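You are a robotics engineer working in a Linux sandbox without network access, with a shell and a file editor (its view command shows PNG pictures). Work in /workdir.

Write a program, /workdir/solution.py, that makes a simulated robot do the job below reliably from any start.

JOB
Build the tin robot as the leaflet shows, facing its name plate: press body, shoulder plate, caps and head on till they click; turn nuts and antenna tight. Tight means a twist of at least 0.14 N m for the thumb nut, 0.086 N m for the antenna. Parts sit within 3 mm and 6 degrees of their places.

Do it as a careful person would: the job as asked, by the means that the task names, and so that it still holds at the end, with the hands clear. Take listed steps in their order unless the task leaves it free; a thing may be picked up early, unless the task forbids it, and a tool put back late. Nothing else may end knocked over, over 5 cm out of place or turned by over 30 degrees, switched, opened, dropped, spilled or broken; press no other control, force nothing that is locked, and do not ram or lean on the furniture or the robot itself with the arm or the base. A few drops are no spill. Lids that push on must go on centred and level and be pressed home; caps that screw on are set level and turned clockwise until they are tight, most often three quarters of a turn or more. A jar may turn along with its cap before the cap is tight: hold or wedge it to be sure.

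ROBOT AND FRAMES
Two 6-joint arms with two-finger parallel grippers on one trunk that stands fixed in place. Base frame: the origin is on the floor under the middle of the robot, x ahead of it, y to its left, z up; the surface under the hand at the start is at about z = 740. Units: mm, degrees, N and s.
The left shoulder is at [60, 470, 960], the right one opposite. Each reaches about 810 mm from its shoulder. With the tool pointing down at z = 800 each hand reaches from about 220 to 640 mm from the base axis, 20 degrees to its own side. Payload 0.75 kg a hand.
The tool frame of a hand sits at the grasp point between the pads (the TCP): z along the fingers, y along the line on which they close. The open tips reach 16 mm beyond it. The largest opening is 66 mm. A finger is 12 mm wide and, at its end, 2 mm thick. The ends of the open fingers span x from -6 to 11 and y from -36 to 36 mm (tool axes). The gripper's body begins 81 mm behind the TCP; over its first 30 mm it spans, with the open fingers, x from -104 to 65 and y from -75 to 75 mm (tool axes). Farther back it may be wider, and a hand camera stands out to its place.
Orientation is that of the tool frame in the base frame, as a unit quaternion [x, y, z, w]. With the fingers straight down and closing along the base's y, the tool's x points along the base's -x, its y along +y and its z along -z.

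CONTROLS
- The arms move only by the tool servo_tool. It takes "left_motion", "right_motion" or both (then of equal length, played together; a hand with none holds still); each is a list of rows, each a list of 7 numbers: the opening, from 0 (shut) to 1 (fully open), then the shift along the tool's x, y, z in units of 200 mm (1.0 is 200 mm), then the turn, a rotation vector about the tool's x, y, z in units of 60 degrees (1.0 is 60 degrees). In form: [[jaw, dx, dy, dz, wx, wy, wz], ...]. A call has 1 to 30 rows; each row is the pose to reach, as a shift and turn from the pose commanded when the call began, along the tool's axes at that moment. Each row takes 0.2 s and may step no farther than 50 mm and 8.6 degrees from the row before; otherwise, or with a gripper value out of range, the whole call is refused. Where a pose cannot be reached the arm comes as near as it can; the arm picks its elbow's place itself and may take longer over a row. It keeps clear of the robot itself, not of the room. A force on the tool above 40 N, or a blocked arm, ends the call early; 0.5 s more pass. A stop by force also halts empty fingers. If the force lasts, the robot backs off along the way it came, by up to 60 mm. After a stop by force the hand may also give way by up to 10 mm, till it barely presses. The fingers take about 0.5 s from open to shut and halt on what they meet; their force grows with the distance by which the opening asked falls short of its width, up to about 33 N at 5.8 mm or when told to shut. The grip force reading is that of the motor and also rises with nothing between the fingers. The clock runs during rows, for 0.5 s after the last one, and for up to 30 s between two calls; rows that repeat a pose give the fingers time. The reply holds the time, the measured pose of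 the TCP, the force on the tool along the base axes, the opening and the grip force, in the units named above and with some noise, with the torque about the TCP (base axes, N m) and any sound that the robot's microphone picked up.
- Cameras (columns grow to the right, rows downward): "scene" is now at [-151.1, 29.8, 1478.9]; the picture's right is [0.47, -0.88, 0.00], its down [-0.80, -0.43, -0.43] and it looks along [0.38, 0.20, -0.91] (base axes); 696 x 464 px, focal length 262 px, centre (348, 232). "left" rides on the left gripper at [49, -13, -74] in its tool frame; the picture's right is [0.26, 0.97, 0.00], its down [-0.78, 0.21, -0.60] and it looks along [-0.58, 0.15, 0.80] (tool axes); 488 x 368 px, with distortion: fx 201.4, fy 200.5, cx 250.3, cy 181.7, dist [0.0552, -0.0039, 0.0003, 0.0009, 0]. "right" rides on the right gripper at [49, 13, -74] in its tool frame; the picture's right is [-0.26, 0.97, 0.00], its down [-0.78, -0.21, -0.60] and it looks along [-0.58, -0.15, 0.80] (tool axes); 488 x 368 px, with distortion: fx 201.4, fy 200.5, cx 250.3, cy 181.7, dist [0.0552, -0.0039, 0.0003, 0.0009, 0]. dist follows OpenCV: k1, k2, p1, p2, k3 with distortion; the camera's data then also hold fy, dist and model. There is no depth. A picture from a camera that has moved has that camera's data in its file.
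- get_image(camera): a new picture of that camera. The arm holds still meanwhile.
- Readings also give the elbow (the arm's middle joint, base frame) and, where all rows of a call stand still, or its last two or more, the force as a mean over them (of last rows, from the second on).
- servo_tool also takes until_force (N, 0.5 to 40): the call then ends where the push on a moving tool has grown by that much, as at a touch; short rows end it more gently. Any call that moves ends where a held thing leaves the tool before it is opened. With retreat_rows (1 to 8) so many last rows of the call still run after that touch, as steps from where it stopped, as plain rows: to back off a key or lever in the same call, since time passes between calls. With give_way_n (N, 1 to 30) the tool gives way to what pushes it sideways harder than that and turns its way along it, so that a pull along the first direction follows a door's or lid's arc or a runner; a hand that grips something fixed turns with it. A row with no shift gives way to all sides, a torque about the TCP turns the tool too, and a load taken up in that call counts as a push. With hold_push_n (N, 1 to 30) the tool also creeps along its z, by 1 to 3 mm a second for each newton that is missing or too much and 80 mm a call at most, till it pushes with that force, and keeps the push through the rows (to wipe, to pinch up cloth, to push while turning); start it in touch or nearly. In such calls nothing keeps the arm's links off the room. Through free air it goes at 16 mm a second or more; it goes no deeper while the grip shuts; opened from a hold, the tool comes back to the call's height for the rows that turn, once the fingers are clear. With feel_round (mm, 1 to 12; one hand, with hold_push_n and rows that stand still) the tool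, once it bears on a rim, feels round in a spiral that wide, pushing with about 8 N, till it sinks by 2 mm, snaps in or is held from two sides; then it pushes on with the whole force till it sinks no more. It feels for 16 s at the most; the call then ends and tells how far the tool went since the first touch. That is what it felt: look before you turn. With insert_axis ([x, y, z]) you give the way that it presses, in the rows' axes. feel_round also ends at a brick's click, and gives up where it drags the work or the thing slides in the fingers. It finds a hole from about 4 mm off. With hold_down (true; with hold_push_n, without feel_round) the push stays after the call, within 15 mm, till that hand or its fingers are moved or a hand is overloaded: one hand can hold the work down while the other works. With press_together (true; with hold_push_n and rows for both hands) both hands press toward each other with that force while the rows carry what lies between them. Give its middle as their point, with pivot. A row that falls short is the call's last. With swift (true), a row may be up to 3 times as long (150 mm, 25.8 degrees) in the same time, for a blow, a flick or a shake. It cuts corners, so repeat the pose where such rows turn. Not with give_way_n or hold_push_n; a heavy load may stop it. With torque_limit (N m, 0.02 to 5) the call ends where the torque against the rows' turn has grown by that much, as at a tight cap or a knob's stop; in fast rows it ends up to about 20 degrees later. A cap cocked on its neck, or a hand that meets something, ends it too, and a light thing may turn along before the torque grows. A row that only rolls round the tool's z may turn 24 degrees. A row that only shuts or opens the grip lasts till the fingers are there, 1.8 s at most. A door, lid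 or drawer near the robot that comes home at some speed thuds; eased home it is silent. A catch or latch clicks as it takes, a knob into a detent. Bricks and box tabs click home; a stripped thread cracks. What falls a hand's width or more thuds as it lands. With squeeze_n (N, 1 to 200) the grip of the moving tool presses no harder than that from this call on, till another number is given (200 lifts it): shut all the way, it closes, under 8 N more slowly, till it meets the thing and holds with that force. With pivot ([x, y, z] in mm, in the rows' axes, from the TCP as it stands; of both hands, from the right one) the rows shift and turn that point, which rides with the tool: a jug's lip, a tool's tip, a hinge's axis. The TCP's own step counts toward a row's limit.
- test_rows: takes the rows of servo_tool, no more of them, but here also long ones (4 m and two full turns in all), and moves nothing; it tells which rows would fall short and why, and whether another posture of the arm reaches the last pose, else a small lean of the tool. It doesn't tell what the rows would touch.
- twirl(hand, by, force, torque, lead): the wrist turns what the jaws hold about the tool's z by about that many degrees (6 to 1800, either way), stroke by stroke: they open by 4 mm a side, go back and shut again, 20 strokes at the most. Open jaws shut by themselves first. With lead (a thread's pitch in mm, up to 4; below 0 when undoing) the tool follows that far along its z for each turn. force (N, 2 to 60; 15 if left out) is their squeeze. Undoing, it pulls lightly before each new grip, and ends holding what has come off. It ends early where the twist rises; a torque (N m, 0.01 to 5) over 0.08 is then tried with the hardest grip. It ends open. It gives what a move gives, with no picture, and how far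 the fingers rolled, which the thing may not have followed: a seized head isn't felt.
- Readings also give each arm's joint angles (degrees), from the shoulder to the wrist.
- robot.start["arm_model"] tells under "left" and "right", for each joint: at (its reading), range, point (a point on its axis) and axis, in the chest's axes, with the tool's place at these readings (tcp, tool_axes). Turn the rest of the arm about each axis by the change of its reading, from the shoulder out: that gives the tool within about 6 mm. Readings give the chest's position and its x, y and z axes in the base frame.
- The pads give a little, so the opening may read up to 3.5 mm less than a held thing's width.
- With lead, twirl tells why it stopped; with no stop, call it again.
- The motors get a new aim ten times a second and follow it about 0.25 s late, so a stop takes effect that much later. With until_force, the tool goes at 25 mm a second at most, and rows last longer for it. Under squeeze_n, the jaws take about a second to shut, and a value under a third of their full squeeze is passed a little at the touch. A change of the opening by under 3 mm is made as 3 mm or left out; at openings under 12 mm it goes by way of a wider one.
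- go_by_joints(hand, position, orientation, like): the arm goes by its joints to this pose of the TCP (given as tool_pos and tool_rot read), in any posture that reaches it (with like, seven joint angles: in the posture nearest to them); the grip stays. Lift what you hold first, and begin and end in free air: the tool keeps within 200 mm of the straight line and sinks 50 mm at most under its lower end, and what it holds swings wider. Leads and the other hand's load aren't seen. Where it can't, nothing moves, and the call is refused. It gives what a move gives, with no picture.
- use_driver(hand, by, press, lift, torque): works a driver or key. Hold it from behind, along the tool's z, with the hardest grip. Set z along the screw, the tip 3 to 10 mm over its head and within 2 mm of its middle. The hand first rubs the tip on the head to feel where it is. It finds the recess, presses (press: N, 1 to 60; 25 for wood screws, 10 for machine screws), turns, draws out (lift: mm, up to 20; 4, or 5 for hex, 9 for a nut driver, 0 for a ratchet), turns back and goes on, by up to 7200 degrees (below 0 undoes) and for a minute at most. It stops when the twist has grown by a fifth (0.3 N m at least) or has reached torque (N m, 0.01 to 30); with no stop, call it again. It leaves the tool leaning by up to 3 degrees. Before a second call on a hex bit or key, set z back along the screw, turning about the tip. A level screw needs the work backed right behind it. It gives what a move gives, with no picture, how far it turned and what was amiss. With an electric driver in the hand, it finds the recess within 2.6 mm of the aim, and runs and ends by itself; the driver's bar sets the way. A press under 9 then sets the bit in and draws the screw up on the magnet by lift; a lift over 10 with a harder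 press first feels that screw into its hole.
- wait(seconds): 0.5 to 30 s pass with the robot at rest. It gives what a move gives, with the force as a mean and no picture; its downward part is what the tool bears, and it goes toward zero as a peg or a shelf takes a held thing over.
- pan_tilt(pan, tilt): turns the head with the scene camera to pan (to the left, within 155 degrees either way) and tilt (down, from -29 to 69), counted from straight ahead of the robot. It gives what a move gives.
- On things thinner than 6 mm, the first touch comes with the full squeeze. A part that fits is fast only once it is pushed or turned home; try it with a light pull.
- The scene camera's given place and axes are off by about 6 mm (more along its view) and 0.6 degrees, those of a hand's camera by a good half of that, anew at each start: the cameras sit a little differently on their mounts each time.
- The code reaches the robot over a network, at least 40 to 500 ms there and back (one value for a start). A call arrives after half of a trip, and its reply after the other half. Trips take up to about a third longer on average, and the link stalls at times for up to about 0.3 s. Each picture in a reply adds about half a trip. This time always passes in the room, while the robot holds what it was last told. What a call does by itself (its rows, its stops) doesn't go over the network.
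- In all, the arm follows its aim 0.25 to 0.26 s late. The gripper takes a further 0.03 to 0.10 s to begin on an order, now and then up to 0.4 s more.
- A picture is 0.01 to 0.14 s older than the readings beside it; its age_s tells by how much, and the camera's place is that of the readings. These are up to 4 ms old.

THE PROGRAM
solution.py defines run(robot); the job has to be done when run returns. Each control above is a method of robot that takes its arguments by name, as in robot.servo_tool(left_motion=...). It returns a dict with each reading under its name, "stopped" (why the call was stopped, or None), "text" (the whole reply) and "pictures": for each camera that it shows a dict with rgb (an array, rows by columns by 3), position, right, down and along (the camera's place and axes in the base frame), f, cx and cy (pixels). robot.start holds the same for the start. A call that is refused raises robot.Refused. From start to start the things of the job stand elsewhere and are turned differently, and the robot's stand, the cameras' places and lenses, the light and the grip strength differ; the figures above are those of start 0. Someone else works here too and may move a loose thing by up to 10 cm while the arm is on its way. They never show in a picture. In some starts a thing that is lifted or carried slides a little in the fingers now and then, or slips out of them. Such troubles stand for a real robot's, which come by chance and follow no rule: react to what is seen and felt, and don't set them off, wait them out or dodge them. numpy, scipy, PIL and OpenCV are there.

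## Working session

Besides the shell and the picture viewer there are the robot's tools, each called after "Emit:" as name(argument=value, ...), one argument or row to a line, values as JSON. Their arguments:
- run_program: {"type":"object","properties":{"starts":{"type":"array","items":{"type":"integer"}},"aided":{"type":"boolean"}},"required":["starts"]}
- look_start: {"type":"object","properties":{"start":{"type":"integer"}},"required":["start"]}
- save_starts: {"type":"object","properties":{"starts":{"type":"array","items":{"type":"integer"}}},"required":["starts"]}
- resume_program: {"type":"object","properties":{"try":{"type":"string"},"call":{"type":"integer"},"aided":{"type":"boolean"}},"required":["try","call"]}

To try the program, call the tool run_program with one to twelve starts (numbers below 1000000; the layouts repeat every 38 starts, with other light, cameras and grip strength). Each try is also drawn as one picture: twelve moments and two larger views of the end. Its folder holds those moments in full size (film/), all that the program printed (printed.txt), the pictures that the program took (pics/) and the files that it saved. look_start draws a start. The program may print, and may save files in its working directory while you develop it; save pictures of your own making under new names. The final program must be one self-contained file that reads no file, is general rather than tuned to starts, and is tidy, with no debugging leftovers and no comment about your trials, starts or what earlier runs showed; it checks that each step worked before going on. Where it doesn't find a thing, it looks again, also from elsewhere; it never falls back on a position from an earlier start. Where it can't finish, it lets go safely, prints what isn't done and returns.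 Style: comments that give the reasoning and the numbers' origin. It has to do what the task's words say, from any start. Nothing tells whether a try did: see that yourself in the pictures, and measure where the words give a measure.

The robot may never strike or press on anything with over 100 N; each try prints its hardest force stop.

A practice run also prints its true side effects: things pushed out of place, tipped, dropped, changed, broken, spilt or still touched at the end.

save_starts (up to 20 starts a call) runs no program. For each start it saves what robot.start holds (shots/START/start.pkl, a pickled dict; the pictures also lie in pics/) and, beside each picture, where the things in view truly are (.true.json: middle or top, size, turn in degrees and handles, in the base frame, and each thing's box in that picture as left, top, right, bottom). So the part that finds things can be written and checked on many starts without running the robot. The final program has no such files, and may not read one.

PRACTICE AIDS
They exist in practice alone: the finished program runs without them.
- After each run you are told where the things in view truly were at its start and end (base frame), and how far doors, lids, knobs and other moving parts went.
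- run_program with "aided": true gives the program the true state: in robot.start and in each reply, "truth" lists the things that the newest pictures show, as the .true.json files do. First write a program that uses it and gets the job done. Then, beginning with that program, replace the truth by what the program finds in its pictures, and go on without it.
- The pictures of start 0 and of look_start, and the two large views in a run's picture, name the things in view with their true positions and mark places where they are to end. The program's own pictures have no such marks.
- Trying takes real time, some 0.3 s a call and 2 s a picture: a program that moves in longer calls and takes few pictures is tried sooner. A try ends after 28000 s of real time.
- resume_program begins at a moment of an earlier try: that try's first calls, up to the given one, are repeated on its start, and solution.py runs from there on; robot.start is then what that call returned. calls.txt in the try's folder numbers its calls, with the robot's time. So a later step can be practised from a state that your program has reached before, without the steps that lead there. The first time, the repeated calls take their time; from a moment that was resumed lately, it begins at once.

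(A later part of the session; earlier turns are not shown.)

```bash
cd /workdir; cat src/h_handle.py src/j_job.py
```

```text
# ---------------------------------------------------------------------------
# Picking parts up and setting them down, till the left hand holds one as it is to go on.
# ---------------------------------------------------------------------------

PAD = np.array([3.0, 0.0, 12.2])    # The middle of the pads in the tool's axes, 4 mm from the fingertips.
STEEPEST = 56                       # With more lean than this, the cameras come down to the table.


class Grip:
    """Two faces to take a part by. A grip that isn't `final` only serves to move or turn the part."""

    def __init__(self, centre, axis, width, final=True, room=22.0, pad=PAD):
        self.centre, self.axis, self.width, self.final, self.pad = np.array(centre, float), axis, width, final, pad
        self.room = room


ON_AXIS = PAD * [0, 1, 1]           # What is to be twirled has to sit on the wrist's axis.
GRIPS = {
    # A rod slips out of the narrow fingertips when the stand is slid, so it is taken 16 mm deeper, and aslant.
    'stand': [Grip((s * 22, 6, 41), X, 5.6, room=14, pad=PAD - 16 * Z) for s in BOTH],
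    'foot': [Grip((0, 0, 9), Y, 56.4), Grip((0, 0, 9), X, 31.4, False)],
    'leg': [Grip((0, 0, 36), X, 24)],
    'hip': [Grip((0, 0, 9.3), Y, 45.1, room=12)],
    'nut': [Grip((0, 0, 8.5), X, 19.4, pad=ON_AXIS)],
    # The body lies on its only side that is narrow enough for the fingers, so it is turned by a side wall.
    'body': [Grip((0, 0, 62), Y, 56)] + [Grip((s * 38, -13, 66), X, 4, False, 18) for s in BOTH],
    'motor': [Grip((0, 0, 30), X, 35.2), Grip((0, 0, 30), Y, 25.3), Grip((0, 0, 17), X, 35.2, False),
              Grip((0, 0, 17), Y, 25.3, False)],
    'key': [Grip((0, 0, 4), Y, 3.8)],
    'panel': [Grip((0, 0, 30), Y, 3.8)],
    'shoulder': [Grip((0, 0, 28), Y, 11.8), Grip((0, 0, 28), X, 11.8)],
    'arm': [Grip((0, 0, 8.5), X, 20.8), Grip((0, -30, 8), X, 14.3, False)],
    'cap': [Grip((0, 0, 6.5), X, 21)],
    'ring': [Grip((0, 0, 6), X, 29.8)],
    'head': [Grip((0, 0, 28), Y, 41.6), Grip((0, 0, 20.3), X, 53.8, False)],
    'crown': [Grip((0, 0, 6), X, 31.4)],
    'antenna': [Grip((0, 0, 8.5), X, 17.4, pad=ON_AXIS)],
}


class Grasp:
    """A grip with a direction for the hand; H is the tool's pose in the part's frame.

    The hand is spun about the part's z, skewed off the faces, and tilted about the line that it shuts on.
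    A slewed grasp is also turned off the faces about the direction `up`; it only serves to fetch a far part nearer."""

    def __init__(self, grip, spin, tilt, skew=0, slew=0, up=Z):
        self.grip, self.spin, self.tilt, self.skew, self.slew = grip, spin, tilt, skew, slew
        self.across = turn(Z, spin)[:3, :3] @ grip.axis
        axes = turn(up, slew)[:3, :3] @ np.c_[np.cross(self.across, -Z), self.across, -Z]
        self.H = pose(grip.centre, axes) @ turn(X, skew) @ turn(Y, tilt) @ shift(*-grip.pad)
        self.gape = min(grip.width / math.cos(slew * RAD) + grip.room + 0.3 * abs(slew), Arm.FULL)


@cache
def grasps(kind):
    spins = range(0, 360, ROUND if REPEAT.get(kind) == ROUND or kind == 'stand' else 180)
    # What stands in the rack can't be turned, but has some play in its slot; a skew gives 20 mm more reach.
    skews = (0, -6, 6) if kind in RACKED else (0,)
    tilts = [*range(-170, 181, 10), -45, 45]
    return [Grasp(grip, spin, tilt, skew) for grip in GRIPS[kind] for spin in spins for tilt in tilts for skew in skews]


class Handler(Finder):
    BACK = 45.0     # The hand looks from this far before a grasp, and leaves by as much.

    def tool_for(self, P, grasp):
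        """The tool's pose for a grasp, lifted where a fingertip would come within 1.3 mm of the table."""
        T = P @ grasp.H
        lowest = apply(T, [(x, y * grasp.grip.width / 2, 16.2) for x in (-1.3, 8.6) for y in BOTH])[:, 2].min()
        return raised(T, np.clip(TABLE_Z + 1.3 - lowest, 0, 3))

    def room(self, arm, part, P, grasp, obstacles):
        """The readings for a grasp of the part at P, and the least gap on the way in; None if it can't be done."""
        T = self.tool_for(P, grasp)
        q = arm.posture(T)
        if q is None:
            return None
        way = [q] + [arm.posture(U, q, 2.0) for U in (T @ shift(0, 0, -20), T @ shift(0, 0, -self.BACK), raised(T, 30))]
        if any(p is None for p in way):
            return None
        gape = grasp.gape
        balls = np.concatenate([arm.balls(p, gape) for p in way[:3]])
        if balls[:, 2].min() < TABLE_Z + 1.5 or part.shape.gaps(apply(inv(P), balls[:, :3]), balls[:, 3]).min() < 0:
            return None
        # The fingertips may come close to the table; for this test they are lifted off it.
        balls[:, 2] = np.maximum(balls[:, 2], np.where(balls[:, 3] < 5, TABLE_Z + 12, 0))
        gap = self.gaps(arm, balls, obstacles, ()).min()
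        return (q, gap) if gap > 2.5 else None

    def holds(self, arm, part, P, obstacles, options):
        """Yields those of the grasps that the arm can take the part by, with their costs; upright and near ones first."""
        if not options:
            return
        tools = P @ np.array([g.H for g in options])
        wrists = tools[:, :3, 3] - tools[:, :3, 2] * arm.linkage.hand - arm.linkage.shoulder
        lean, span = np.degrees(np.arccos(np.clip(-tools[:, 2, 2], -1, 1))), np.linalg.norm(wrists, axis=1)
        # The camera is best on the shoulder's side of the hand, where the wrist's roll is in its middle.
        roll = np.abs(wrap(np.degrees(np.arctan2(-tools[:, 1, 0], -tools[:, 0, 0]) - np.arctan2(wrists[:, 1], wrists[:, 0]))))
        costs = lean + 0.1 * roll + 0.3 * np.maximum(span - 560, 0) + 0.2 * np.maximum(300 - span, 0)
        costs += [6 * abs(grasp.skew) + abs(grasp.slew) for grasp in options]
        for k in np.argsort(costs):
            if lean[k] < STEEPEST and span[k] < 605 and abs(tools[k, 2, 1]) < 0.2:
                found = self.room(arm, part, P, options[k], obstacles)
                if found:
                    yield costs[k] + 3 * max(10 - found[1], 0), options[k]

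    def best_holds(self, arm, part, obstacles, options, count=8):
        return sorted(islice(self.holds(arm, part, part.T, obstacles, options), count), key=lambda hold: hold[0])

    def spots(self, part, arm, obstacles):
        """Free places on the table for the part: near it, and well within the left arm's reach."""
        grid = np.stack(np.meshgrid(np.arange(200, 720, 15.0), np.arange(-600, 850, 15.0)), -1).reshape(-1, 2)
        radius = np.linalg.norm(np.sort(part.shape.high - part.shape.low)[1:]) / 2
        grid = grid[self.beyond_table(grid) < -min(radius, 35) - 20]
        P, gaps = np.c_[grid, np.full(len(grid), TABLE_Z + 10)], np.full(len(grid), 30.0)
        for T, shape in obstacles:
            gaps = np.minimum(gaps, shape.gaps(apply(inv(T), P), np.full(len(P), radius)))
        reach, own = (np.linalg.norm(grid - a.linkage.shoulder[:2], axis=1) for a in (self.left, arm))
        costs = (0.15 * np.linalg.norm(grid - part.centre[:2], axis=1) - 2 * gaps + np.maximum(reach - 520, 0)
                 + 0.5 * np.maximum(320 - reach, 0) + 0.3 * np.maximum(own - 560, 0))
        chosen = []
        for k in np.argsort(costs):
            if gaps[k] > 10 and own[k] < 720 and all(np.linalg.norm(grid[k] - spot) > 35 for spot in chosen):
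                chosen.append(grid[k])
                if len(chosen) == 30:
                    break
        return chosen

    def places(self, arm, part, grasp, up, spot, obstacles):
        """Yields the poses in which the arm can set the part down from this grasp, with `up` upward."""
        if grasp.H[:3, 2] @ up > -math.cos(STEEPEST * RAD):
            return
        options = []
        for yaw in range(0, 360, 20):
            P = shift(*spot) @ turn(Z, yaw) @ resting(part.shape, up)
            T = P @ grasp.H
            if np.linalg.norm(T[:3, 3] - T[:3, 2] * arm.linkage.hand - arm.linkage.shoulder) < 605:
                q = arm.posture(T)
                if q is not None:
                    options.append((abs(q[3]) + 0.3 * abs(q[5]) + 2 * max(45 - q[2], 0) + max(30 - q[4], 0), yaw, P))
        for _, _, P in sorted(options)[:10]:
            found = self.room(arm, part, P, grasp, obstacles)
            if found and found[1] > 6:
                yield P

    def next_move(self, part, finals, keep_out=()):
        """The arm and the grasp for the part's next move, and where to set it down (None: it stays in the hand).

        `finals` are the grasps that the part can go on with. With `keep_out`, it only has to leave those shapes."""
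        obstacles = self.obstacles([part, part.host])
        if not keep_out:
            for _, grasp in self.best_holds(self.left, part, obstacles, finals):
                return self.left, grasp, None
        up, later, every = part.T[2, :3], self.obstacles([part]) + list(keep_out), grasps(part.kind)
        righting = [grasp for grasp in every if grasp.H[2, 2] < -math.cos(52 * RAD)]

        def upright(grasp):
            # Where the hand would have to lean by over 45 degrees, the part is set down aslant and rocks upright.
            way = -grasp.H[:3, 2]
            return turn(np.cross(Z, way), angle_between(way, Z) - 40)[:3, 2] if way[2] < 0.7 else Z

        def can(arms, P, options):
            return any(next(self.holds(arm, part, P, later, options), None) for arm in arms)

        def nearer(P):
            reach, was = (np.linalg.norm((T[:3, 3] - self.left.linkage.shoulder)[:2]) for T in (P, part.T))
            return up[2] < 0.9 or bool(keep_out) or reach < was - 40 or can([self.left], P, every[::7]) and not can([self.left], part.T, every)

        # In the order of how much a move gains: which grasps serve, which way is up then, and what must hold there.
        aims = [(righting, upright, lambda P: can([self.left], P, finals)), (righting, upright, nearer)]
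        if up[2] < -0.5:
            aims.append((every, lambda grasp: unit(-grasp.H[:3, 2] * [1, 1, 0]), lambda P: True))
        if up[2] < 0.9:
            aims.append((every, lambda grasp: up, lambda P: can(self.arms, P, righting)))
        slewed = (Grasp(g.grip, g.spin, g.tilt, 0, slew, up) for g in every for slew in (0, -15, 15, -30, 30, -45, 45)
                  if abs(g.across @ up) < 0.1 and g.H[:3, 2] @ up < -0.5 and part.host is None)
        aims.append((slewed, lambda grasp: up, lambda P: can(self.arms, P, righting)))
        for options, upward, serves in aims:
            options = list(options)
            picks = [(cost, arm, grasp) for arm in self.arms for cost, grasp in self.best_holds(arm, part, obstacles, options)]
            # A hand that leans reaches farther, so such grasps are tried too, after the best.
            picks += [(cost + 100, arm, grasp) for arm in self.arms for cost, grasp in
                      self.best_holds(arm, part, obstacles, [g for g in options if abs(g.tilt) >= 30], 4)]
            spots = {arm: self.spots(part, arm, later) for arm in {pick[1] for pick in picks}}
            for first, last in ((0, 4), (4, 30)):
                for _, arm, grasp in sorted(picks, key=lambda pick: pick[0]):
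                    for spot in spots[arm][first:last]:
                        tries = 1 if REPEAT.get(part.kind) == ROUND and upward(grasp) is Z else 5
                        for P in islice(self.places(arm, part, grasp, upward(grasp), spot, later), tries):
                            if serves(settled(part.shape, P)):
                                return arm, grasp, P
        raise Trouble('no hand can get at the %s' % part.kind)

    def sight(self, arm, part, search):
        """Measures a loose part from where the hand is."""
        self.belief.loosen(part.guess, [1, 1, 0, 0, 0, 1.5] if part.host is None else np.full(6, 0.3))
        together = [part] + [part.host] * (part.host is not None)
        if self.look([arm], together, reaches=(8, 4, 2), search=search)[part] < FOUND + 0.1:
            if part.built and part.host:
                raise Trouble('the %s is not seen in its place' % part.kind)
            self.seek(arm, part)

    def close_on(self, arm, part, grasp):
        """Grips the part. Returns False, with the hand still empty, if the part isn't where it was."""
        planned, grip = part.T, grasp.grip
        self.park(arm.other)
        self.travel(arm, arm.posture(self.tool_for(planned, grasp) @ shift(0, 0, -self.BACK), None, 0.5), Arm.FULL)
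        for search in (24, 0, 0):
            before = part.T
            self.sight(arm, part, search)
            T = self.tool_for(part.T, grasp)
            if (np.linalg.norm(part.centre - apply(planned, part.shape.centre)) > 25
                    or not self.room(arm, part, part.T, grasp, self.obstacles([part, part.host]))):
                return False
            change = to_step(inv(before) @ part.T)
            if np.linalg.norm(change[:3]) < 3 and np.linalg.norm(change[3:]) < 6:
                break
            arm.glide(T @ shift(0, 0, -35))
        part.ups = RESTS[part.kind]
        arm.land(T @ shift(0, 0, -30), T, 5, grasp.gape)
        miss = to_step(inv(T) @ arm.T)
        note('  grasp miss', miss, arm.force, arm.bias)
        if miss[2] < -4:
            arm.glide(T @ shift(0, 0, -self.BACK))
            raise Trouble('the fingers met something on the way to the %s' % part.kind)
        arm.grip(0)
        # The pads give, so the opening reads up to 3.5 mm under the width.
        if not max(grip.width - 5, 0.3) < arm.opening < (grasp.gape - 3 if grasp.slew else grip.width + 1.5):
            width = arm.opening
            arm.grip(grasp.gape)
            arm.glide(arm.T @ shift(0, 0, -self.BACK))
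            raise Trouble('the fingers shut to %.1f mm on the %s' % (width, part.kind))
        return True

    def pick(self, arm, part, grasp):
        if not self.close_on(arm, part, grasp):
            return False
        # The shutting fingers centre the part and square it up.
        held, grip = inv(arm.T) @ part.T, grasp.grip
        middle, across = apply(held, grip.centre), held[:3, :3] @ grasp.across
        squared = turn(np.cross(across, Y), angle_between(across, Y) * (0.6 if grasp.slew else 1))
        held = shift(middle[0], 0, middle[2]) @ squared @ shift(*-middle) @ held
        self.put(part, arm, held, [1.2, 0.3, 0.8, 1.5, 2, 1], grip.pad)
        arm.grasp = grasp
        arm.glide(raised(arm.T, 30), step=10)
        self.gauge([arm], part)
        return True

    def empty(self, arm):
        return arm.opening < max(arm.grasp.grip.width - 6, 0.3)

    def gauge(self, viewers, part, beside=()):
        """Measures how the part sits in the hand, where it may have slid or swung about the pads."""
        arm = part.host
        if self.empty(arm):
            raise Trouble('the %s has left the fingers' % part.kind)
        if arm.grasp.slew:
            return
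        for viewer in viewers:
            viewer.shoot()
        self.belief.loosen(part.guess, [0.6, 0.1, 0.6, 0.5, 1, 0.3])
        start, results = self.belief.save(), []
        slides = [(0, 0, 0)] + [(x, z, a) for a in (0, -12, 12) for x, z in ((0, 4), (4, 2), (-4, 2), (0, 8), (0, -4))]
        for x, z, angle in slides:
            self.belief.restore(start)
            if results:
                self.belief.loosen(part.guess, [2, 0.5, 2, 2, 6, 2])
                part.guess.move([x, 0, z, 0, angle, 0])
            results.append((self.fit(viewers, [part, *beside], (8, 4, 2))[part], self.belief.save()))
            if results[-1][0] > 0.62:
                break
            if len(results) == 1 and part in self.hidden:
                return
        found, best = max(results, key=lambda result: result[0] + 0.08 * (result is results[0]))
        self.belief.restore(best)
        note('  in hand', to_step(arm.grasp.H @ inv(arm.T) @ part.T), arm.opening)
        if found < FOUND:
            raise Trouble('the %s is not seen in the fingers' % part.kind)

    def let_go(self, arm, gape, back):
        arm.grip(gape)
        arm.glide(arm.T @ shift(0, 0, -back), step=12)

    def lowered(self, arm, P):
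        """The part's pose P, turned about the upright so that the hand keeps the heading that was planned for it."""
        M = P @ arm.grasp.H @ inv(arm.T) @ arm.held.T @ inv(P)
        middle = shift(*apply(P, arm.held.shape.centre))
        return middle @ turn(Z, heading([M[0, 0] + M[1, 1], M[1, 0] - M[0, 1]])) @ inv(middle) @ P

    def set_down(self, arm, P, blind=False):
        part = arm.held
        start = arm.posture(raised(self.lowered(arm, P) @ inv(part.T) @ arm.T, 25), None, 0.5)
        if start is None:
            raise Trouble('the %s can not be set down as it is held' % part.kind)
        self.travel(arm, start)
        if not blind:
            self.gauge([arm], part)
        P = self.lowered(arm, P)
        T = P @ inv(part.T) @ arm.T
        # It is aimed 1 mm into the table, so that the part surely stands before the fingers open.
        arm.land(raised(T, 15), raised(T, -1), 3, free=False)
        note('  set down miss', to_step(inv(T) @ arm.T), arm.force)
        P = shift(*((part.centre - apply(P, part.shape.centre)) * [1, 1, 0])) @ P
        self.lay(part, settled(part.shape, P), 2, 3 + abs(arm.grasp.slew) / 2)
        self.let_go(arm, arm.grasp.gape, self.BACK)

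    def put_away(self, arm):
        """Sets down what the hand holds, whichever way it can; how it then lies has to be seen anew."""
        part = arm.held
        obstacles = self.obstacles()
        spots = self.spots(part, arm, obstacles)
        for up in [Z, *RESTS[part.kind]]:
            for P in islice((P for spot in spots for P in self.places(arm, part, arm.grasp, up, spot, obstacles)), 1):
                self.set_down(arm, P, blind=True)
                part.ups = RESTS[part.kind]
                return
        raise Trouble('there is no place to set the %s down' % part.kind)

    def fetch(self, part, finals, keep_out=()):
        """Moves the part till the left hand holds it by a final grasp, or till it has left the shapes `keep_out`."""
        for _ in range(8):
            arm, grasp, place = self.next_move(part, finals, keep_out)
            note('move', part.kind, arm.side, grasp.grip.centre, grasp.spin, grasp.tilt, part.centre, place is not None and place[:3, 3])
            if self.pick(arm, part, grasp):
                if place is None:
                    return
                self.set_down(arm, place)
                if keep_out:
                    return
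        raise Trouble('the %s could not be brought to hand' % part.kind)


# ---------------------------------------------------------------------------
# The job: the leaflet's steps in turn, each tried again from a fresh look when it fails.
# ---------------------------------------------------------------------------

class Job(Builder):
    TRIES = 5

    def choose(self, step):
        """The nearest loose part for the step, after a look at the table."""
        kin = [part for part in self.kit if part.kind == step.kind and not part.built]
        self.take_stock([])
        if not any(part in self.parts for part in kin):
            self.take_stock([part.root for part in kin])
        kin = [part for part in kin if part in self.parts]
        if not kin:
            raise Trouble('the %s was not found' % step.kind)
        return min(kin, key=lambda part: np.linalg.norm(part.centre - self.left.linkage.shoulder))

    def set_up(self):
        self.take_stock(self.kit)
        if not self.built('stand').guess:
            raise Trouble('the stand was not found')
        self.prepare_site()

    def carry_out(self, step):
        """Takes up the step where the last attempt left it."""
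        arm = self.left
        if step.part and step.part.built:
            if step.finish == 'screw':
                self.take_hold(step)
        else:
            if not arm.held:
                step.part = self.choose(step)
                self.fetch(step.part, self.final_grasps(step))
                arm.clicks = 0
                note_stage(self, 'held ' + step.kind)
            viewers = self.put_on(step)
            if step.finish == 'screw':
                self.seat(step, [0.3, 0.3, 1, 0.3, 0.3, 1], step.stop)
            else:
                if step.finish == 'press':
                    self.press(step)
                self.leave(step, viewers)
        if step.finish == 'screw':
            self.screw(step)
        step.done = True
        note_stage(self, 'done ' + step.kind)

    def straighten(self):
        """Tightening the antenna swings the head round in its neck, and the arms have as much play."""
        for step in reversed(self.steps):
            if step.kind == 'head':
                self.square_up(step)

    def back_off(self, arm):
        """Draws an empty hand out from between things, along its fingers if it can."""
        if arm.jaw < arm.opening + 2:
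            arm.grip(arm.opening + 12)
        if self.gaps(arm, arm.balls(), self.obstacles()).min() < 15:
            for T in (arm.T @ shift(0, 0, -35), raised(arm.T, 35)):
                if arm.posture(T, arm.q, 0.5) is not None:
                    arm.glide(T, step=10)
                    break

    def recover(self, last=False):
        """Brings both hands into free air, empty. What came from the rack can't stand, so it is kept till the last."""
        step = next((step for step in self.steps if not step.done), None)
        for arm in self.arms:
            part = arm.held
            if part and self.empty(arm):
                self.lose(part)
            if not arm.held:
                self.back_off(arm)
            elif step and part is step.part and self.built(step.host).guess:
                distance, error = self.whereabouts(step)
                if distance < step.gates[0] + self.HOVER and np.linalg.norm(error[:3]) < 15:
                    self.draw_out(step)
        for arm in self.arms:
            if arm.held and (last or arm.held.kind not in RACKED):
                self.put_away(arm)

    def attempt(self, action, *arguments):
        for tries in range(self.TRIES):
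            try:
                if tries:
                    self.recover()
                return action(*arguments)
            except Trouble as trouble:
                print('Trouble: %s.' % trouble)
                note_stage(self, 'TROUBLE %s' % trouble)
        raise Trouble('it failed %d times over' % self.TRIES)

    def finish(self):
        self.recover(last=True)
        for arm in self.arms:
            self.park(arm)

    def run(self):
        try:
            self.attempt(self.set_up)
            note_stage(self, 'set up')
            for step in self.steps:
                if not step.done:
                    self.attempt(self.carry_out, step)
            self.attempt(self.straighten)
            print('The robot is built.')
        except Trouble as trouble:
            left = [step.kind for step in self.steps if not step.done] or ['the squaring of the head']
            print('Giving up, as %s. Not done: %s.' % (trouble, ', '.join(left)))
        try:
            self.attempt(self.finish)
        except Trouble:
            print('The hands could not be taken clear.')


def run(robot):
    Job(robot).run()
```

```bash
cd /workdir; cat src/i_build.py
```

```text
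# ---------------------------------------------------------------------------
# Building: the left hand puts each part on while the right hand's camera watches from the side.
# ---------------------------------------------------------------------------

class Step:
    """One part's place in its host's frame. It goes in along `way`; `gates` are the distances
    from its place at which a hole has to meet a pin."""

    def __init__(self, kind, host, seat, gates, finish=None, stop=0.0, torque=0.0, way=-Z):
        self.kind, self.host, self.seat, self.gates = kind, host, shift(*seat), gates
        self.finish, self.stop, self.way, self.torque = finish, stop, way, torque
        self.part, self.spin, self.done = None, 0, False


# The leaflet's order. The places follow from the parts' sizes: each rests on the one before.
STEPS = (
    [('foot', 'stand', (s * 22, -5.6, 15.5), (84.5, 73, 8.5)) for s in BOTH]
    + [('leg', 'stand', (s * 22, 6, 31.5), (68.5, 57)) for s in BOTH]
    + [('hip', 'stand', (0, 6, 77.5), (22.5, 11))]
    + [('nut', 'stand', (s * 22, 6, 88.5), (11.5,), 'screw', 6.2, 0.14) for s in BOTH]
    + [('body', 'hip', (0, 0, 5), (6.5,), 'press', 1),
       ('motor', 'body', (0, 3.8, 29), (43, 16.4)),
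       ('key', 'body', (58, 3.8, 47.3), (36.7, 14.7), None, 0, 0, -X),
       ('panel', 'body', (0, -21.6, 30), (42, 35), None, 19),
       ('shoulder', 'body', (0, 0, 65.8), (6.2,), 'press')]
    + [('arm', 'shoulder', (s * 52, 0, 11.8), (23.6, 15.8)) for s in BOTH]
    + [('cap', 'shoulder', (s * 52, 0, 27.6), (7.8,), 'press') for s in BOTH]
    + [('ring', 'shoulder', (0, 0, 11.8), (21, 9.3)),
       ('head', 'shoulder', (0, 0, 22.8), (10,), 'press'),
       ('crown', 'head', (0, 0, 37.6), (17.6,)),
       ('antenna', 'head', (0, 0, 47.8), (7.4,), 'screw', 4, 0.086)])


class Builder(Handler):
    HOVER = 7.0

    def __init__(self, robot):
        super().__init__(robot)
        self.steps = [Step(*step) for step in STEPS]

    def built(self, kind):
        return next(part for part in self.kit if part.kind == kind and part.built)

    def loose(self):
        return [part for part in self.parts if part.host is None and not part.built and part.kind != 'rack']

    def corridor(self, start, end):
        """The room that the stand sweeps, turning as it may, with 10 mm to spare; and the hand's room at its end."""
        sweep = Shape(rod(186, 0, 100, BLACK))
        return [(shift(*point, TABLE_Z), sweep) for point in np.linspace(start, end, 2 + int(np.linalg.norm(end - start) / 40))]

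    def within(self, part, shapes):
        balls = moved(part.T, part.shape.balls)
        return any(shape.gaps(apply(inv(T), balls[:, :3]), balls[:, 3]).min() < 0 for T, shape in shapes)

    def choose_site(self):
        """Where to build. Twirling needs an upright hand, which reaches 560 mm at the antenna's height."""
        here = self.built('stand').T[:2, 3]
        grid = np.stack(np.meshgrid(np.arange(280, 600, 10.0), np.arange(-50, 350, 10.0)), -1).reshape(-1, 2)
        grid = np.r_[[here], grid]
        left, right = (np.linalg.norm(grid - arm.linkage.shoulder[:2], axis=1) for arm in self.arms)
        length = np.linalg.norm(grid - here, axis=1)
        costs = (0.02 * np.maximum(left - 460, 0) + 0.02 * np.maximum(right - 780, 0) + 0.003 * length + (length > 0)
                 + 100 * ((left > 515) | (left < 340) | (right > 860)))
        # The right hand passes its parts over at the table's front edge, midway between the arms: that has to stay free.
        front = -self.table[np.argmin(self.table[:, 0]), 2] / self.table[:, 0].min()
        costs += 0.06 * np.maximum(220 - np.linalg.norm(grid - [max(front + 60, 300), 0], axis=1), 0)
        costs += 100 * (self.beyond_table(grid) > -90) * (length > 0)
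        way = here + np.linspace(0, 1, 12)[:, None, None] * (grid - here)
        for part in self.parts:
            if part.host is None and not part.built:
                gaps = cdist(way.reshape(-1, 2), apply(part.T, part.shape.balls[:, :3])[:, :2]).min(1).reshape(12, -1)
                costs += (20 if part.kind == 'rack' else 1) * (gaps.min(0) < 100) * (length > 0)
                costs += (2 if part.kind == 'rack' else 0.3) * ramp(gaps[-1], 170, 100)
        for T, shape in self.fixtures:
            P = apply(inv(T), np.c_[grid, np.full(len(grid), TABLE_Z + 10)])
            costs += 0.2 * (30 - shape.gaps(P, np.full(len(P), 150.0)))
        return grid[np.argmin(costs)]

    def drag_stand(self, site):
        """The stand outweighs the hand's payload, so it is slid by the foot of its leading rod."""
        arm, stand = self.left, self.built('stand')
        way = np.r_[site - stand.T[:2, 3], 0]
        ahead = max(GRIPS['stand'], key=lambda grip: stand.T[:3, :3] @ grip.centre @ way)

        others = self.obstacles([stand])
        holds = list(islice(self.holds(arm, stand, stand.T, others, [
            g for g in grasps('stand') if g.grip is ahead and abs(g.tilt) >= 20]), 40))
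        for share in (1, 0.7, 0.4):
            for _, grasp in sorted(holds, key=lambda hold: hold[0] - 0.8 * min(abs(hold[1].tilt), 30)):
                if all(self.room(arm, stand, shift(*(way * share * t)) @ stand.T, grasp, others) for t in (1, 0.5)):
                    note('drag', share, grasp.spin, grasp.tilt)
                    if self.close_on(arm, stand, grasp):
                        start = arm.T
                        arm.glide(shift(*(way * share)) @ start, step=10)
                        self.lay(stand, shift(*((arm.T - start)[:3, 3] * [1, 1, 0])) @ stand.T, 8, 15)
                        arm.grip(grasp.gape)
                        arm.glide(arm.T @ shift(0, 0, -self.BACK), raised(arm.T @ shift(0, 0, -self.BACK), 45))
                        self.sight(arm, stand, 24)
                    return
        raise Trouble('the left hand can not get at the stand')

    def survey_stand(self):
        """Views of the stand from several sides place it, and teach both arms their true poses near it."""
        stand = self.built('stand')
        for arm in self.arms:
            facing = heading(stand.centre - arm.linkage.shoulder)
            views = [(0, 10, 260), (-70, 0, 210), (70, 0, 210), (0, 0, 170)] if arm is self.left else [(0, 35, 260), (-45, 45, 230), (45, 45, 230)]
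            for yaw, pitch, distance in views:
                q = arm.posture(self.aimed(arm, stand.centre, downward(stand.centre, facing + yaw, pitch), distance))
                if q is not None and self.gaps(arm, arm.balls(q), self.obstacles(), ()).min() > 15:
                    self.travel(arm, q, Arm.FULL)
                    self.sight(arm, stand, 24)
            self.park(arm)

    def prepare_site(self):
        stand = self.built('stand')
        for _ in range(4):
            site = self.choose_site()
            note('site', site, stand.T[:2, 3])
            if np.linalg.norm(site - stand.T[:2, 3]) < 25:
                break
            corridor = self.corridor(stand.T[:2, 3], site)
            for part in self.loose():
                if self.within(part, corridor):
                    self.fetch(part, self.upright_grasps(part), corridor)
            self.drag_stand(site)
        self.survey_stand()
        self.clear_shadow()

    def clear_shadow(self):
        """Moves away the parts that no hand could get at once the robot has grown beside them."""
        stand = self.built('stand')
        places, robot = {'stand': stand.T}, []
        for step in self.steps:
            places[step.kind] = places[step.host] @ step.seat
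            for part in self.loose():
                if part.kind == step.kind and np.linalg.norm(part.centre - stand.centre) < 240:
                    finals, fixtures = self.upright_grasps(part), self.fixtures
                    try:
                        self.fixtures = fixtures + robot
                        self.next_move(part, finals)
                        continue
                    except Trouble:
                        note('shadowed', part.kind, part.centre)
                    finally:
                        self.fixtures = fixtures
                    self.fetch(part, finals, [(stand.T, Shape(rod(300, 0, 250, BLACK)))])
            robot.append((places[step.kind], SHAPES[step.kind]))

    def upright_grasps(self, part):
        return [g for g in grasps(part.kind) if g.grip.final and not g.tilt]

    def goal(self, step, distance=0.0, spin=0.0):
        """The pose that the step's part is to have, this far before its place."""
        return self.built(step.host).T @ shift(*(-step.way * distance)) @ step.seat @ turn(Z, spin)

    def stroke(self, step, H, grip, spin):
        """How good it is to put the part on with the tool at H in its frame; None if it can't be done."""
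        arm, way = self.left, []
        for distance in (step.gates[0] + 20, step.gates[0], (step.gates[0] + step.stop) / 2, step.stop):
            way.append(arm.posture(self.goal(step, distance, spin) @ H, way[-1] if way else None, 3.0))
            if way[-1] is None:
                return None
        balls = np.concatenate([arm.balls(q, grip.width + 6) for q in way])
        gap = self.gaps(arm, balls, self.obstacles([step.part]), ()).min()
        if gap < -1:
            return None
        # The other camera sees most when it looks between the fingers; a twirl needs the wrist's roll both ways.
        side = (self.goal(step, 0, spin) @ H)[:3, 0] @ unit((self.goal(step)[:3, 3] - self.right.linkage.shoulder) * [1, 1, 0])
        return 2 * min(gap, 8) + 8 * abs(side) - abs(way[0][5]) / (6 if step.finish == 'screw' else 20), way[0]

    def best_spin(self, step, H, grip):
        options = [(self.stroke(step, H, grip, spin), spin) for spin in range(0, 360, REPEAT.get(step.kind, 360))]
        return max(((found[0], spin) for found, spin in options if found), default=(0, None))[1]

    def final_grasps(self, step):
        @cache
        def serves(grip, spin, tilt):
            return self.best_spin(step, Grasp(grip, spin, tilt).H, grip) is not None

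        steepest = 30 if step.kind in RACKED else 0
        return [g for g in grasps(step.kind) if g.grip.final and abs(g.tilt) <= steepest
                and serves(g.grip, g.spin % REPEAT.get(step.kind, 360), g.tilt)]

    def tool_at(self, step, distance, offset=np.zeros(6)):
        """The tool's pose that holds the part this far before its place, off by a small step in the host's axes."""
        goal = self.goal(step, distance)
        return goal @ from_step(offset) @ turn(Z, step.spin) @ inv(step.part.T) @ self.left.T

    def whereabouts(self, step):
        """How far the part is before its place, and its step from the line that it should go along."""
        error = to_step(inv(self.goal(step)) @ step.part.T @ turn(Z, -step.spin))
        distance = -error[:3] @ step.way
        error[:3] += distance * step.way
        return distance, error

    def push(self, step):
        return -self.left.force @ self.goal(step)[:3, :3] @ step.way

    def neighbours(self, step):
        """What is measured along with the step's part: its host first."""
        host = self.built(step.host)
        return [host] + [part for part in self.parts if part.built and part is not host and part is not step.part
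                         and np.linalg.norm(part.centre - self.goal(step)[:3, 3]) < part.shape.radius + 45]

    def line_up(self, step, viewers, distance):
        """Holds the part still, this far before its place, and measures it and the host with both cameras."""
        arm = self.left
        for _ in range(3):
            self.gauge(viewers, step.part, self.neighbours(step))
            now, error = self.whereabouts(step)
            note('  lined up', now, error, np.sqrt(np.diag(self.belief.doubt([Back(link) for link in self.built(step.host).chain[::-1]] + step.part.chain))))
            if np.linalg.norm(error[:3]) < 2.5 and np.linalg.norm(error[3:]) < 2 and abs(now - distance) < 4:
                return
            arm.land(self.tool_at(step, distance + 8), self.tool_at(step, distance), 2)

    def peck(self, step, gate):
        """Tries the gate straight on. A part that is blocked stays at the gate and presses with some 9 N."""
        self.left.land(self.tool_at(step, gate + 5, self.lead), self.tool_at(step, gate - 4.2, self.lead), 1.6, free=False)
        if 0.5 < gate - self.whereabouts(step)[0] < 2.3:
            # It is on a chamfer or in a tight hole, and gets twice the push.
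            self.left.glide(self.tool_at(step, gate - 8, self.lead), step=2)
        distance, error = self.whereabouts(step)
        note('  peck depth %.1f push %.1f' % (gate - distance, self.push(step)), error, self.lead[:3])
        if distance > gate - 2.3:
            self.lead[:3] = np.clip(self.lead[:3] - 0.5 * error[:3], -0.8, 0.8)
        return distance < gate - 2.3

    def scrub(self, step, gate):
        """Slides the blocked part round in widening circles, with a slight twist to and fro, till it sinks."""
        arm = self.left
        across = np.array([axis for axis in np.eye(3) if not axis @ step.way])
        blocked = self.whereabouts(step)[0]
        for radius in np.arange(0.5, 3.1, 0.5):
            angles = np.linspace(0, 2 * math.pi, 9 + int(5 * radius)) + 4 * radius
            path = [arm.posture(self.tool_at(step, blocked - 3.8, np.r_[
                radius * np.array([math.cos(a), math.sin(a)]) @ across, step.way * 0.6 * radius * math.sin(3 * a)]), None, 0.5)
                for a in angles]
            if any(q is None for q in path):
                break
            leans = np.clip(np.gradient(path, axis=0) / 0.02, -1, 1)
            arm.play([arm.command(q, lean) for q, lean in zip(path, leans)])
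            arm.lean = leans[-1]
            distance, error = self.whereabouts(step)
            note('  scrub', radius, 'depth %.1f push %.1f' % (blocked - distance, self.push(step)), error, arm.force)
            if distance < blocked - 1.5:
                self.lead[:3] = error[:3]
                return True
        return False

    def enter(self, step, gate, viewers):
        """Gets the hole onto its pin."""
        for _ in range(3):
            if self.peck(step, gate) or self.peck(step, gate) or self.scrub(step, gate):
                return
            self.lead = np.zeros(6)
            self.left.glide(self.tool_at(step, gate + 4), step=4)
            self.gauge(viewers, step.part, self.neighbours(step))
        raise Trouble('the %s does not go in' % step.kind)

    def slide(self, step, distance):
        arm = self.left
        arm.glide(self.tool_at(step, distance, self.lead), step=4)
        note('  slid', distance, *self.whereabouts(step), self.push(step))

    def present(self, part):
        """The hand that holds a flat part sees it edge on, so the other camera is shown its face."""
        arm, spot = self.left, self.built('stand').T[:3, 3] + 215 * Z
        facing = heading(spot - self.right.linkage.shoulder)
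        postures = [arm.posture(downward(spot, facing + yaw)) for yaw in (-75, -105, 75, 105)]
        self.travel(arm, min((q for q in postures if q is not None), key=lambda q: abs(q[5])))
        if self.watch(self.right, part.centre, [part]):
            self.belief.loosen(part.guess, [1, 0, 2, 0, 3, 0])
            self.gauge(self.arms, part)

    def approach(self, step):
        """Brings the held part before its first gate, and the right camera beside it."""
        arm, part = self.left, step.part
        if part.kind in RACKED:
            self.present(part)
        H = inv(part.T) @ arm.T
        spin = self.best_spin(step, H, arm.grasp.grip)
        if spin is None:
            raise Trouble('the %s can not go on as it is held' % part.kind)
        step.spin, gate = spin, step.gates[0]
        self.travel(arm, self.stroke(step, H, arm.grasp.grip, step.spin)[1])
        self.gauge([arm], part, self.neighbours(step))
        arm.land(self.tool_at(step, gate + 16), self.tool_at(step, gate + self.HOVER), 2)
        postures = [arm.posture(self.tool_at(step, d), None, 0.5) for d in (gate / 2, step.stop, gate + 25)]
        point = apply(self.goal(step, 0.7 * gate), part.shape.centre * [1, 1, 0])
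        watched = self.watch(self.right, point, [part, self.built(step.host)], [q for q in postures if q is not None])
        return [arm] + [self.right] * watched

    def feed(self, step, viewers):
        for gate in step.gates:
            if self.whereabouts(step)[0] > gate + 8:
                self.slide(step, gate + 4)
            self.enter(step, gate, viewers)
        self.slide(step, step.stop - 1.5)

    def tuck_in(self, step):
        """The panel's slot leaves it 0.5 mm each way, and a corner that catches would swing it in the fingers.

        So one corner goes in first, leaning on the front wall and then on the slot's end, which guide the rest."""
        arm, (wall, slot) = self.left, step.gates
        side = min(BOTH, key=lambda s: self.tool_at(step, wall, np.r_[0, 0, 0, 0, s * 12, 0])[2, 2]
                   + 9 * (arm.posture(self.tool_at(step, wall, np.r_[0, 0, 0, 0, s * 14, 0])) is None))
        corner = shift(side * step.part.shape.high[0])

        def at(distance, x, y, tilt):
            return self.tool_at(step, distance, to_step(shift(side * x, y) @ corner @ turn(Y, side * tilt) @ inv(corner)))

        arm.land(at(wall + 8, -4, 1.5, 12), at(slot + 3.5, -4, 1.5, 12), 2, free=False)
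        note('  tuck', *self.whereabouts(step), arm.force)
        arm.glide(at(slot + 3.5, -4, -1.8, 12), at(slot - 5, -4, -1.5, 12), step=1.5)
        note('  tuck', *self.whereabouts(step), arm.force)
        arm.glide(at(slot - 5, 1.5, -1.2, 9), at(slot - 5, 2.2, -1, 0), at(slot - 10, 1, -0.5, 0), at(step.stop, 0, 0, 0), step=1.5)
        note('  tuck', *self.whereabouts(step), arm.force)

    def put_on(self, step):
        """Brings the part onto its pins, and checks with both cameras that it has not just slid in the fingers."""
        arm, part = self.left, step.part
        viewers = self.approach(step)
        for _ in range(3):
            self.line_up(step, viewers, step.gates[0] + self.HOVER)
            self.lead = np.zeros(6)
            if part.kind == 'panel':
                self.tuck_in(step)
            else:
                self.feed(step, viewers)
            self.belief.loosen(part.guess, [0.5, 0, 1.5, 0, 3, 0])
            self.gauge(viewers, part, self.neighbours(step))
            distance, error = self.whereabouts(step)
            note('  in place', distance, error)
            enough = step.gates[-1] - 3 if step.finish == 'press' else step.stop + 2.5
            if distance < enough and np.linalg.norm(error[:3]) < 3 and np.linalg.norm(error[3:]) < 6:
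                return viewers
            self.draw_out(step)
        raise Trouble('the %s stops %.0f mm short of its place' % (part.kind, distance))

    def draw_out(self, step):
        way = self.goal(step)[:3, :3] @ step.way
        length = step.gates[0] + self.HOVER + 5 - self.whereabouts(step)[0]
        self.left.glide(shift(*(-way * length)) @ self.left.T, step=6)

    def seat(self, step, spread, distance=0.0):
        """From now on the step's part counts as a piece of the robot."""
        self.put(step.part, self.built(step.host), shift(*(-step.way * distance)) @ step.seat, spread)
        step.part.built, step.spin = True, 0

    def in_place(self, step, viewers):
        """Measures the part where it sits. The job allows 3 mm and 6 degrees; the cameras' own error is taken off that."""
        self.belief.loosen(self.built('stand').guess, [0.5, 0.5, 0, 0, 0, 0.4])
        found = self.look(viewers, [step.part] + self.neighbours(step), reaches=(8, 4, 2))[step.part]
        distance, error = self.whereabouts(step)
        note('placed', step.kind, found, distance, error)
        error[5] *= REPEAT.get(step.kind) != ROUND
        return step.part in self.hidden or (found > FOUND and math.hypot(distance, *error[:3]) < 2.6 and np.linalg.norm(error[3:]) < 4.5)

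    def leave(self, step, viewers):
        arm = self.left
        self.seat(step, [0.7, 0.7, 1.5, 0.7, 0.7, 2.5])
        self.let_go(arm, arm.grasp.grip.width + 10, max(step.gates[0] - 20, 0) + 35)
        if not self.in_place(step, viewers):
            note('NOT IN PLACE', step.kind)
        self.park(self.right)

    def take_hold(self, step):
        """Grips a part that sits on the robot, square to its place and with the fingers just wide enough."""
        arm, part = self.left, step.part
        grips = {grip: Grip(grip.centre, grip.axis, grip.width, room=12, pad=grip.pad) for grip in GRIPS[part.kind]}
        options = [Grasp(grips[g.grip], g.spin, 0) for g in self.upright_grasps(part)]
        obstacles = self.obstacles([part, part.host])
        for _, grasp in sorted(islice(self.holds(arm, part, self.goal(step), obstacles, options), 8), key=lambda hold: hold[0]):
            self.park(self.right)
            self.travel(arm, arm.posture(self.goal(step) @ grasp.H @ shift(0, 0, -self.BACK), None, 0.5), Arm.FULL)
            self.in_place(step, [arm])
            T = self.goal(step, self.whereabouts(step)[0]) @ grasp.H
            arm.land(T @ shift(0, 0, -30), T, 4, grasp.gape)
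            arm.grasp = grasp
            return
        raise Trouble('the left hand can not get at the %s in its place' % part.kind)

    def square_up(self, step):
        """The fingers turn a part back that has swung round in the play of its square peg."""
        arm = self.left
        for _ in range(3):
            self.take_hold(step)
            arm.grip(0)
            self.belief.loosen(step.part.guess, [0.3, 0.3, 0, 0, 0, 4])
            self.let_go(arm, arm.grasp.gape, self.BACK)
            if self.in_place(step, [arm]) and abs(self.whereabouts(step)[1][5]) < 3:
                return
        raise Trouble('the %s does not sit square' % step.kind)

    def screw(self, step):
        """Runs the part down its thread in strokes of the wrist, then tightens it by the torque that is read."""
        arm, part, stand = self.left, step.part, self.built('stand')
        gape, sense = arm.grasp.grip.width + 14, arm.linkage.sign
        arm.grip(gape)
        self.park(self.right)
        for _ in range(16):
            if not arm.sure:
                arm.regain_aim()
            arm.roll(-165 - sense * arm.aim[5], 23.5)
            # A stroke may rock the stand along by some millimetres, so it is measured anew.
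            self.belief.loosen(stand.guess, [2, 2, 0, 0, 0, 1.5])
            self.belief.loosen(part.guess, [0, 0, 1, 0, 0, 0])
            self.look([arm], self.neighbours(step) + [part], reaches=(8, 4, 2), search=16)
            # With the fingertips 6 mm over the seat, the pads hold the part all the way down its thread.
            axis = self.goal(step)
            ahead = unit(np.cross(arm.T[:3, 1], -axis[:3, 2]))
            T = pose(apply(axis, [0, 0, 6 + 16.2]), np.c_[ahead, np.cross(ahead, axis[:3, 2]), -axis[:3, 2]])
            arm.land(raised(T, 6), T, 2, free=False)
            arm.lean = np.zeros(6)
            # This squeeze slips at about 1.6 times the torque that is asked for, which spares the thread.
            arm.play([arm.command(arm.posture(T, None, 0.5), arm.lean)] * 3, 0, squeeze_n=round(2700 * step.torque / arm.grasp.grip.width))
            stopped = arm.roll(300, 16, torque_limit=0.08)
            note('  stroke', self.whereabouts(step)[0], arm.T[:3, 3] - T[:3, 3], arm.opening, arm.q[5], arm.twist, stopped)
            if stopped and self.tighten(step):
                self.let_go(arm, gape, 40)
                return
            arm.grip(gape)
        raise Trouble('the %s does not get tight' % step.kind)

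    def tighten(self, step):
        """The wrist's own friction reads as up to 0.08 N m, and the reading scatters by 0.03 N m."""
        arm, twists = self.left, []
        arm.grip(0, squeeze_n=200)
        while len(twists) < 9 and abs(arm.aim[5]) < 170:
            arm.roll(3, 1.5)
            twists.append(arm.twist)
            note('  twist', arm.twist, arm.q[5], arm.aim[5])
            if len(twists) > 1 and np.mean(twists[-2:]) > step.torque + 0.12:
                return True
        return False

    def press(self, step):
        """Push fits take up to 25 N; the push stays under the 40 N at which the robot stops by itself."""
        arm = self.left
        way = self.goal(step)[:3, :3] @ step.way
        rest = arm.command(arm.posture(self.tool_at(step, 0, self.lead), None, 0.5), arm.lean)
        for force in range(14, 60, 7):
            if not arm.clicks and self.push(step) < 31:
                arm.play([rest + arm.bend(way * force)] * 2)
                note('  press', force, *self.whereabouts(step), arm.force)
        arm.play([rest])
        if not arm.clicks:
            raise Trouble('the %s does not click' % step.kind)
```

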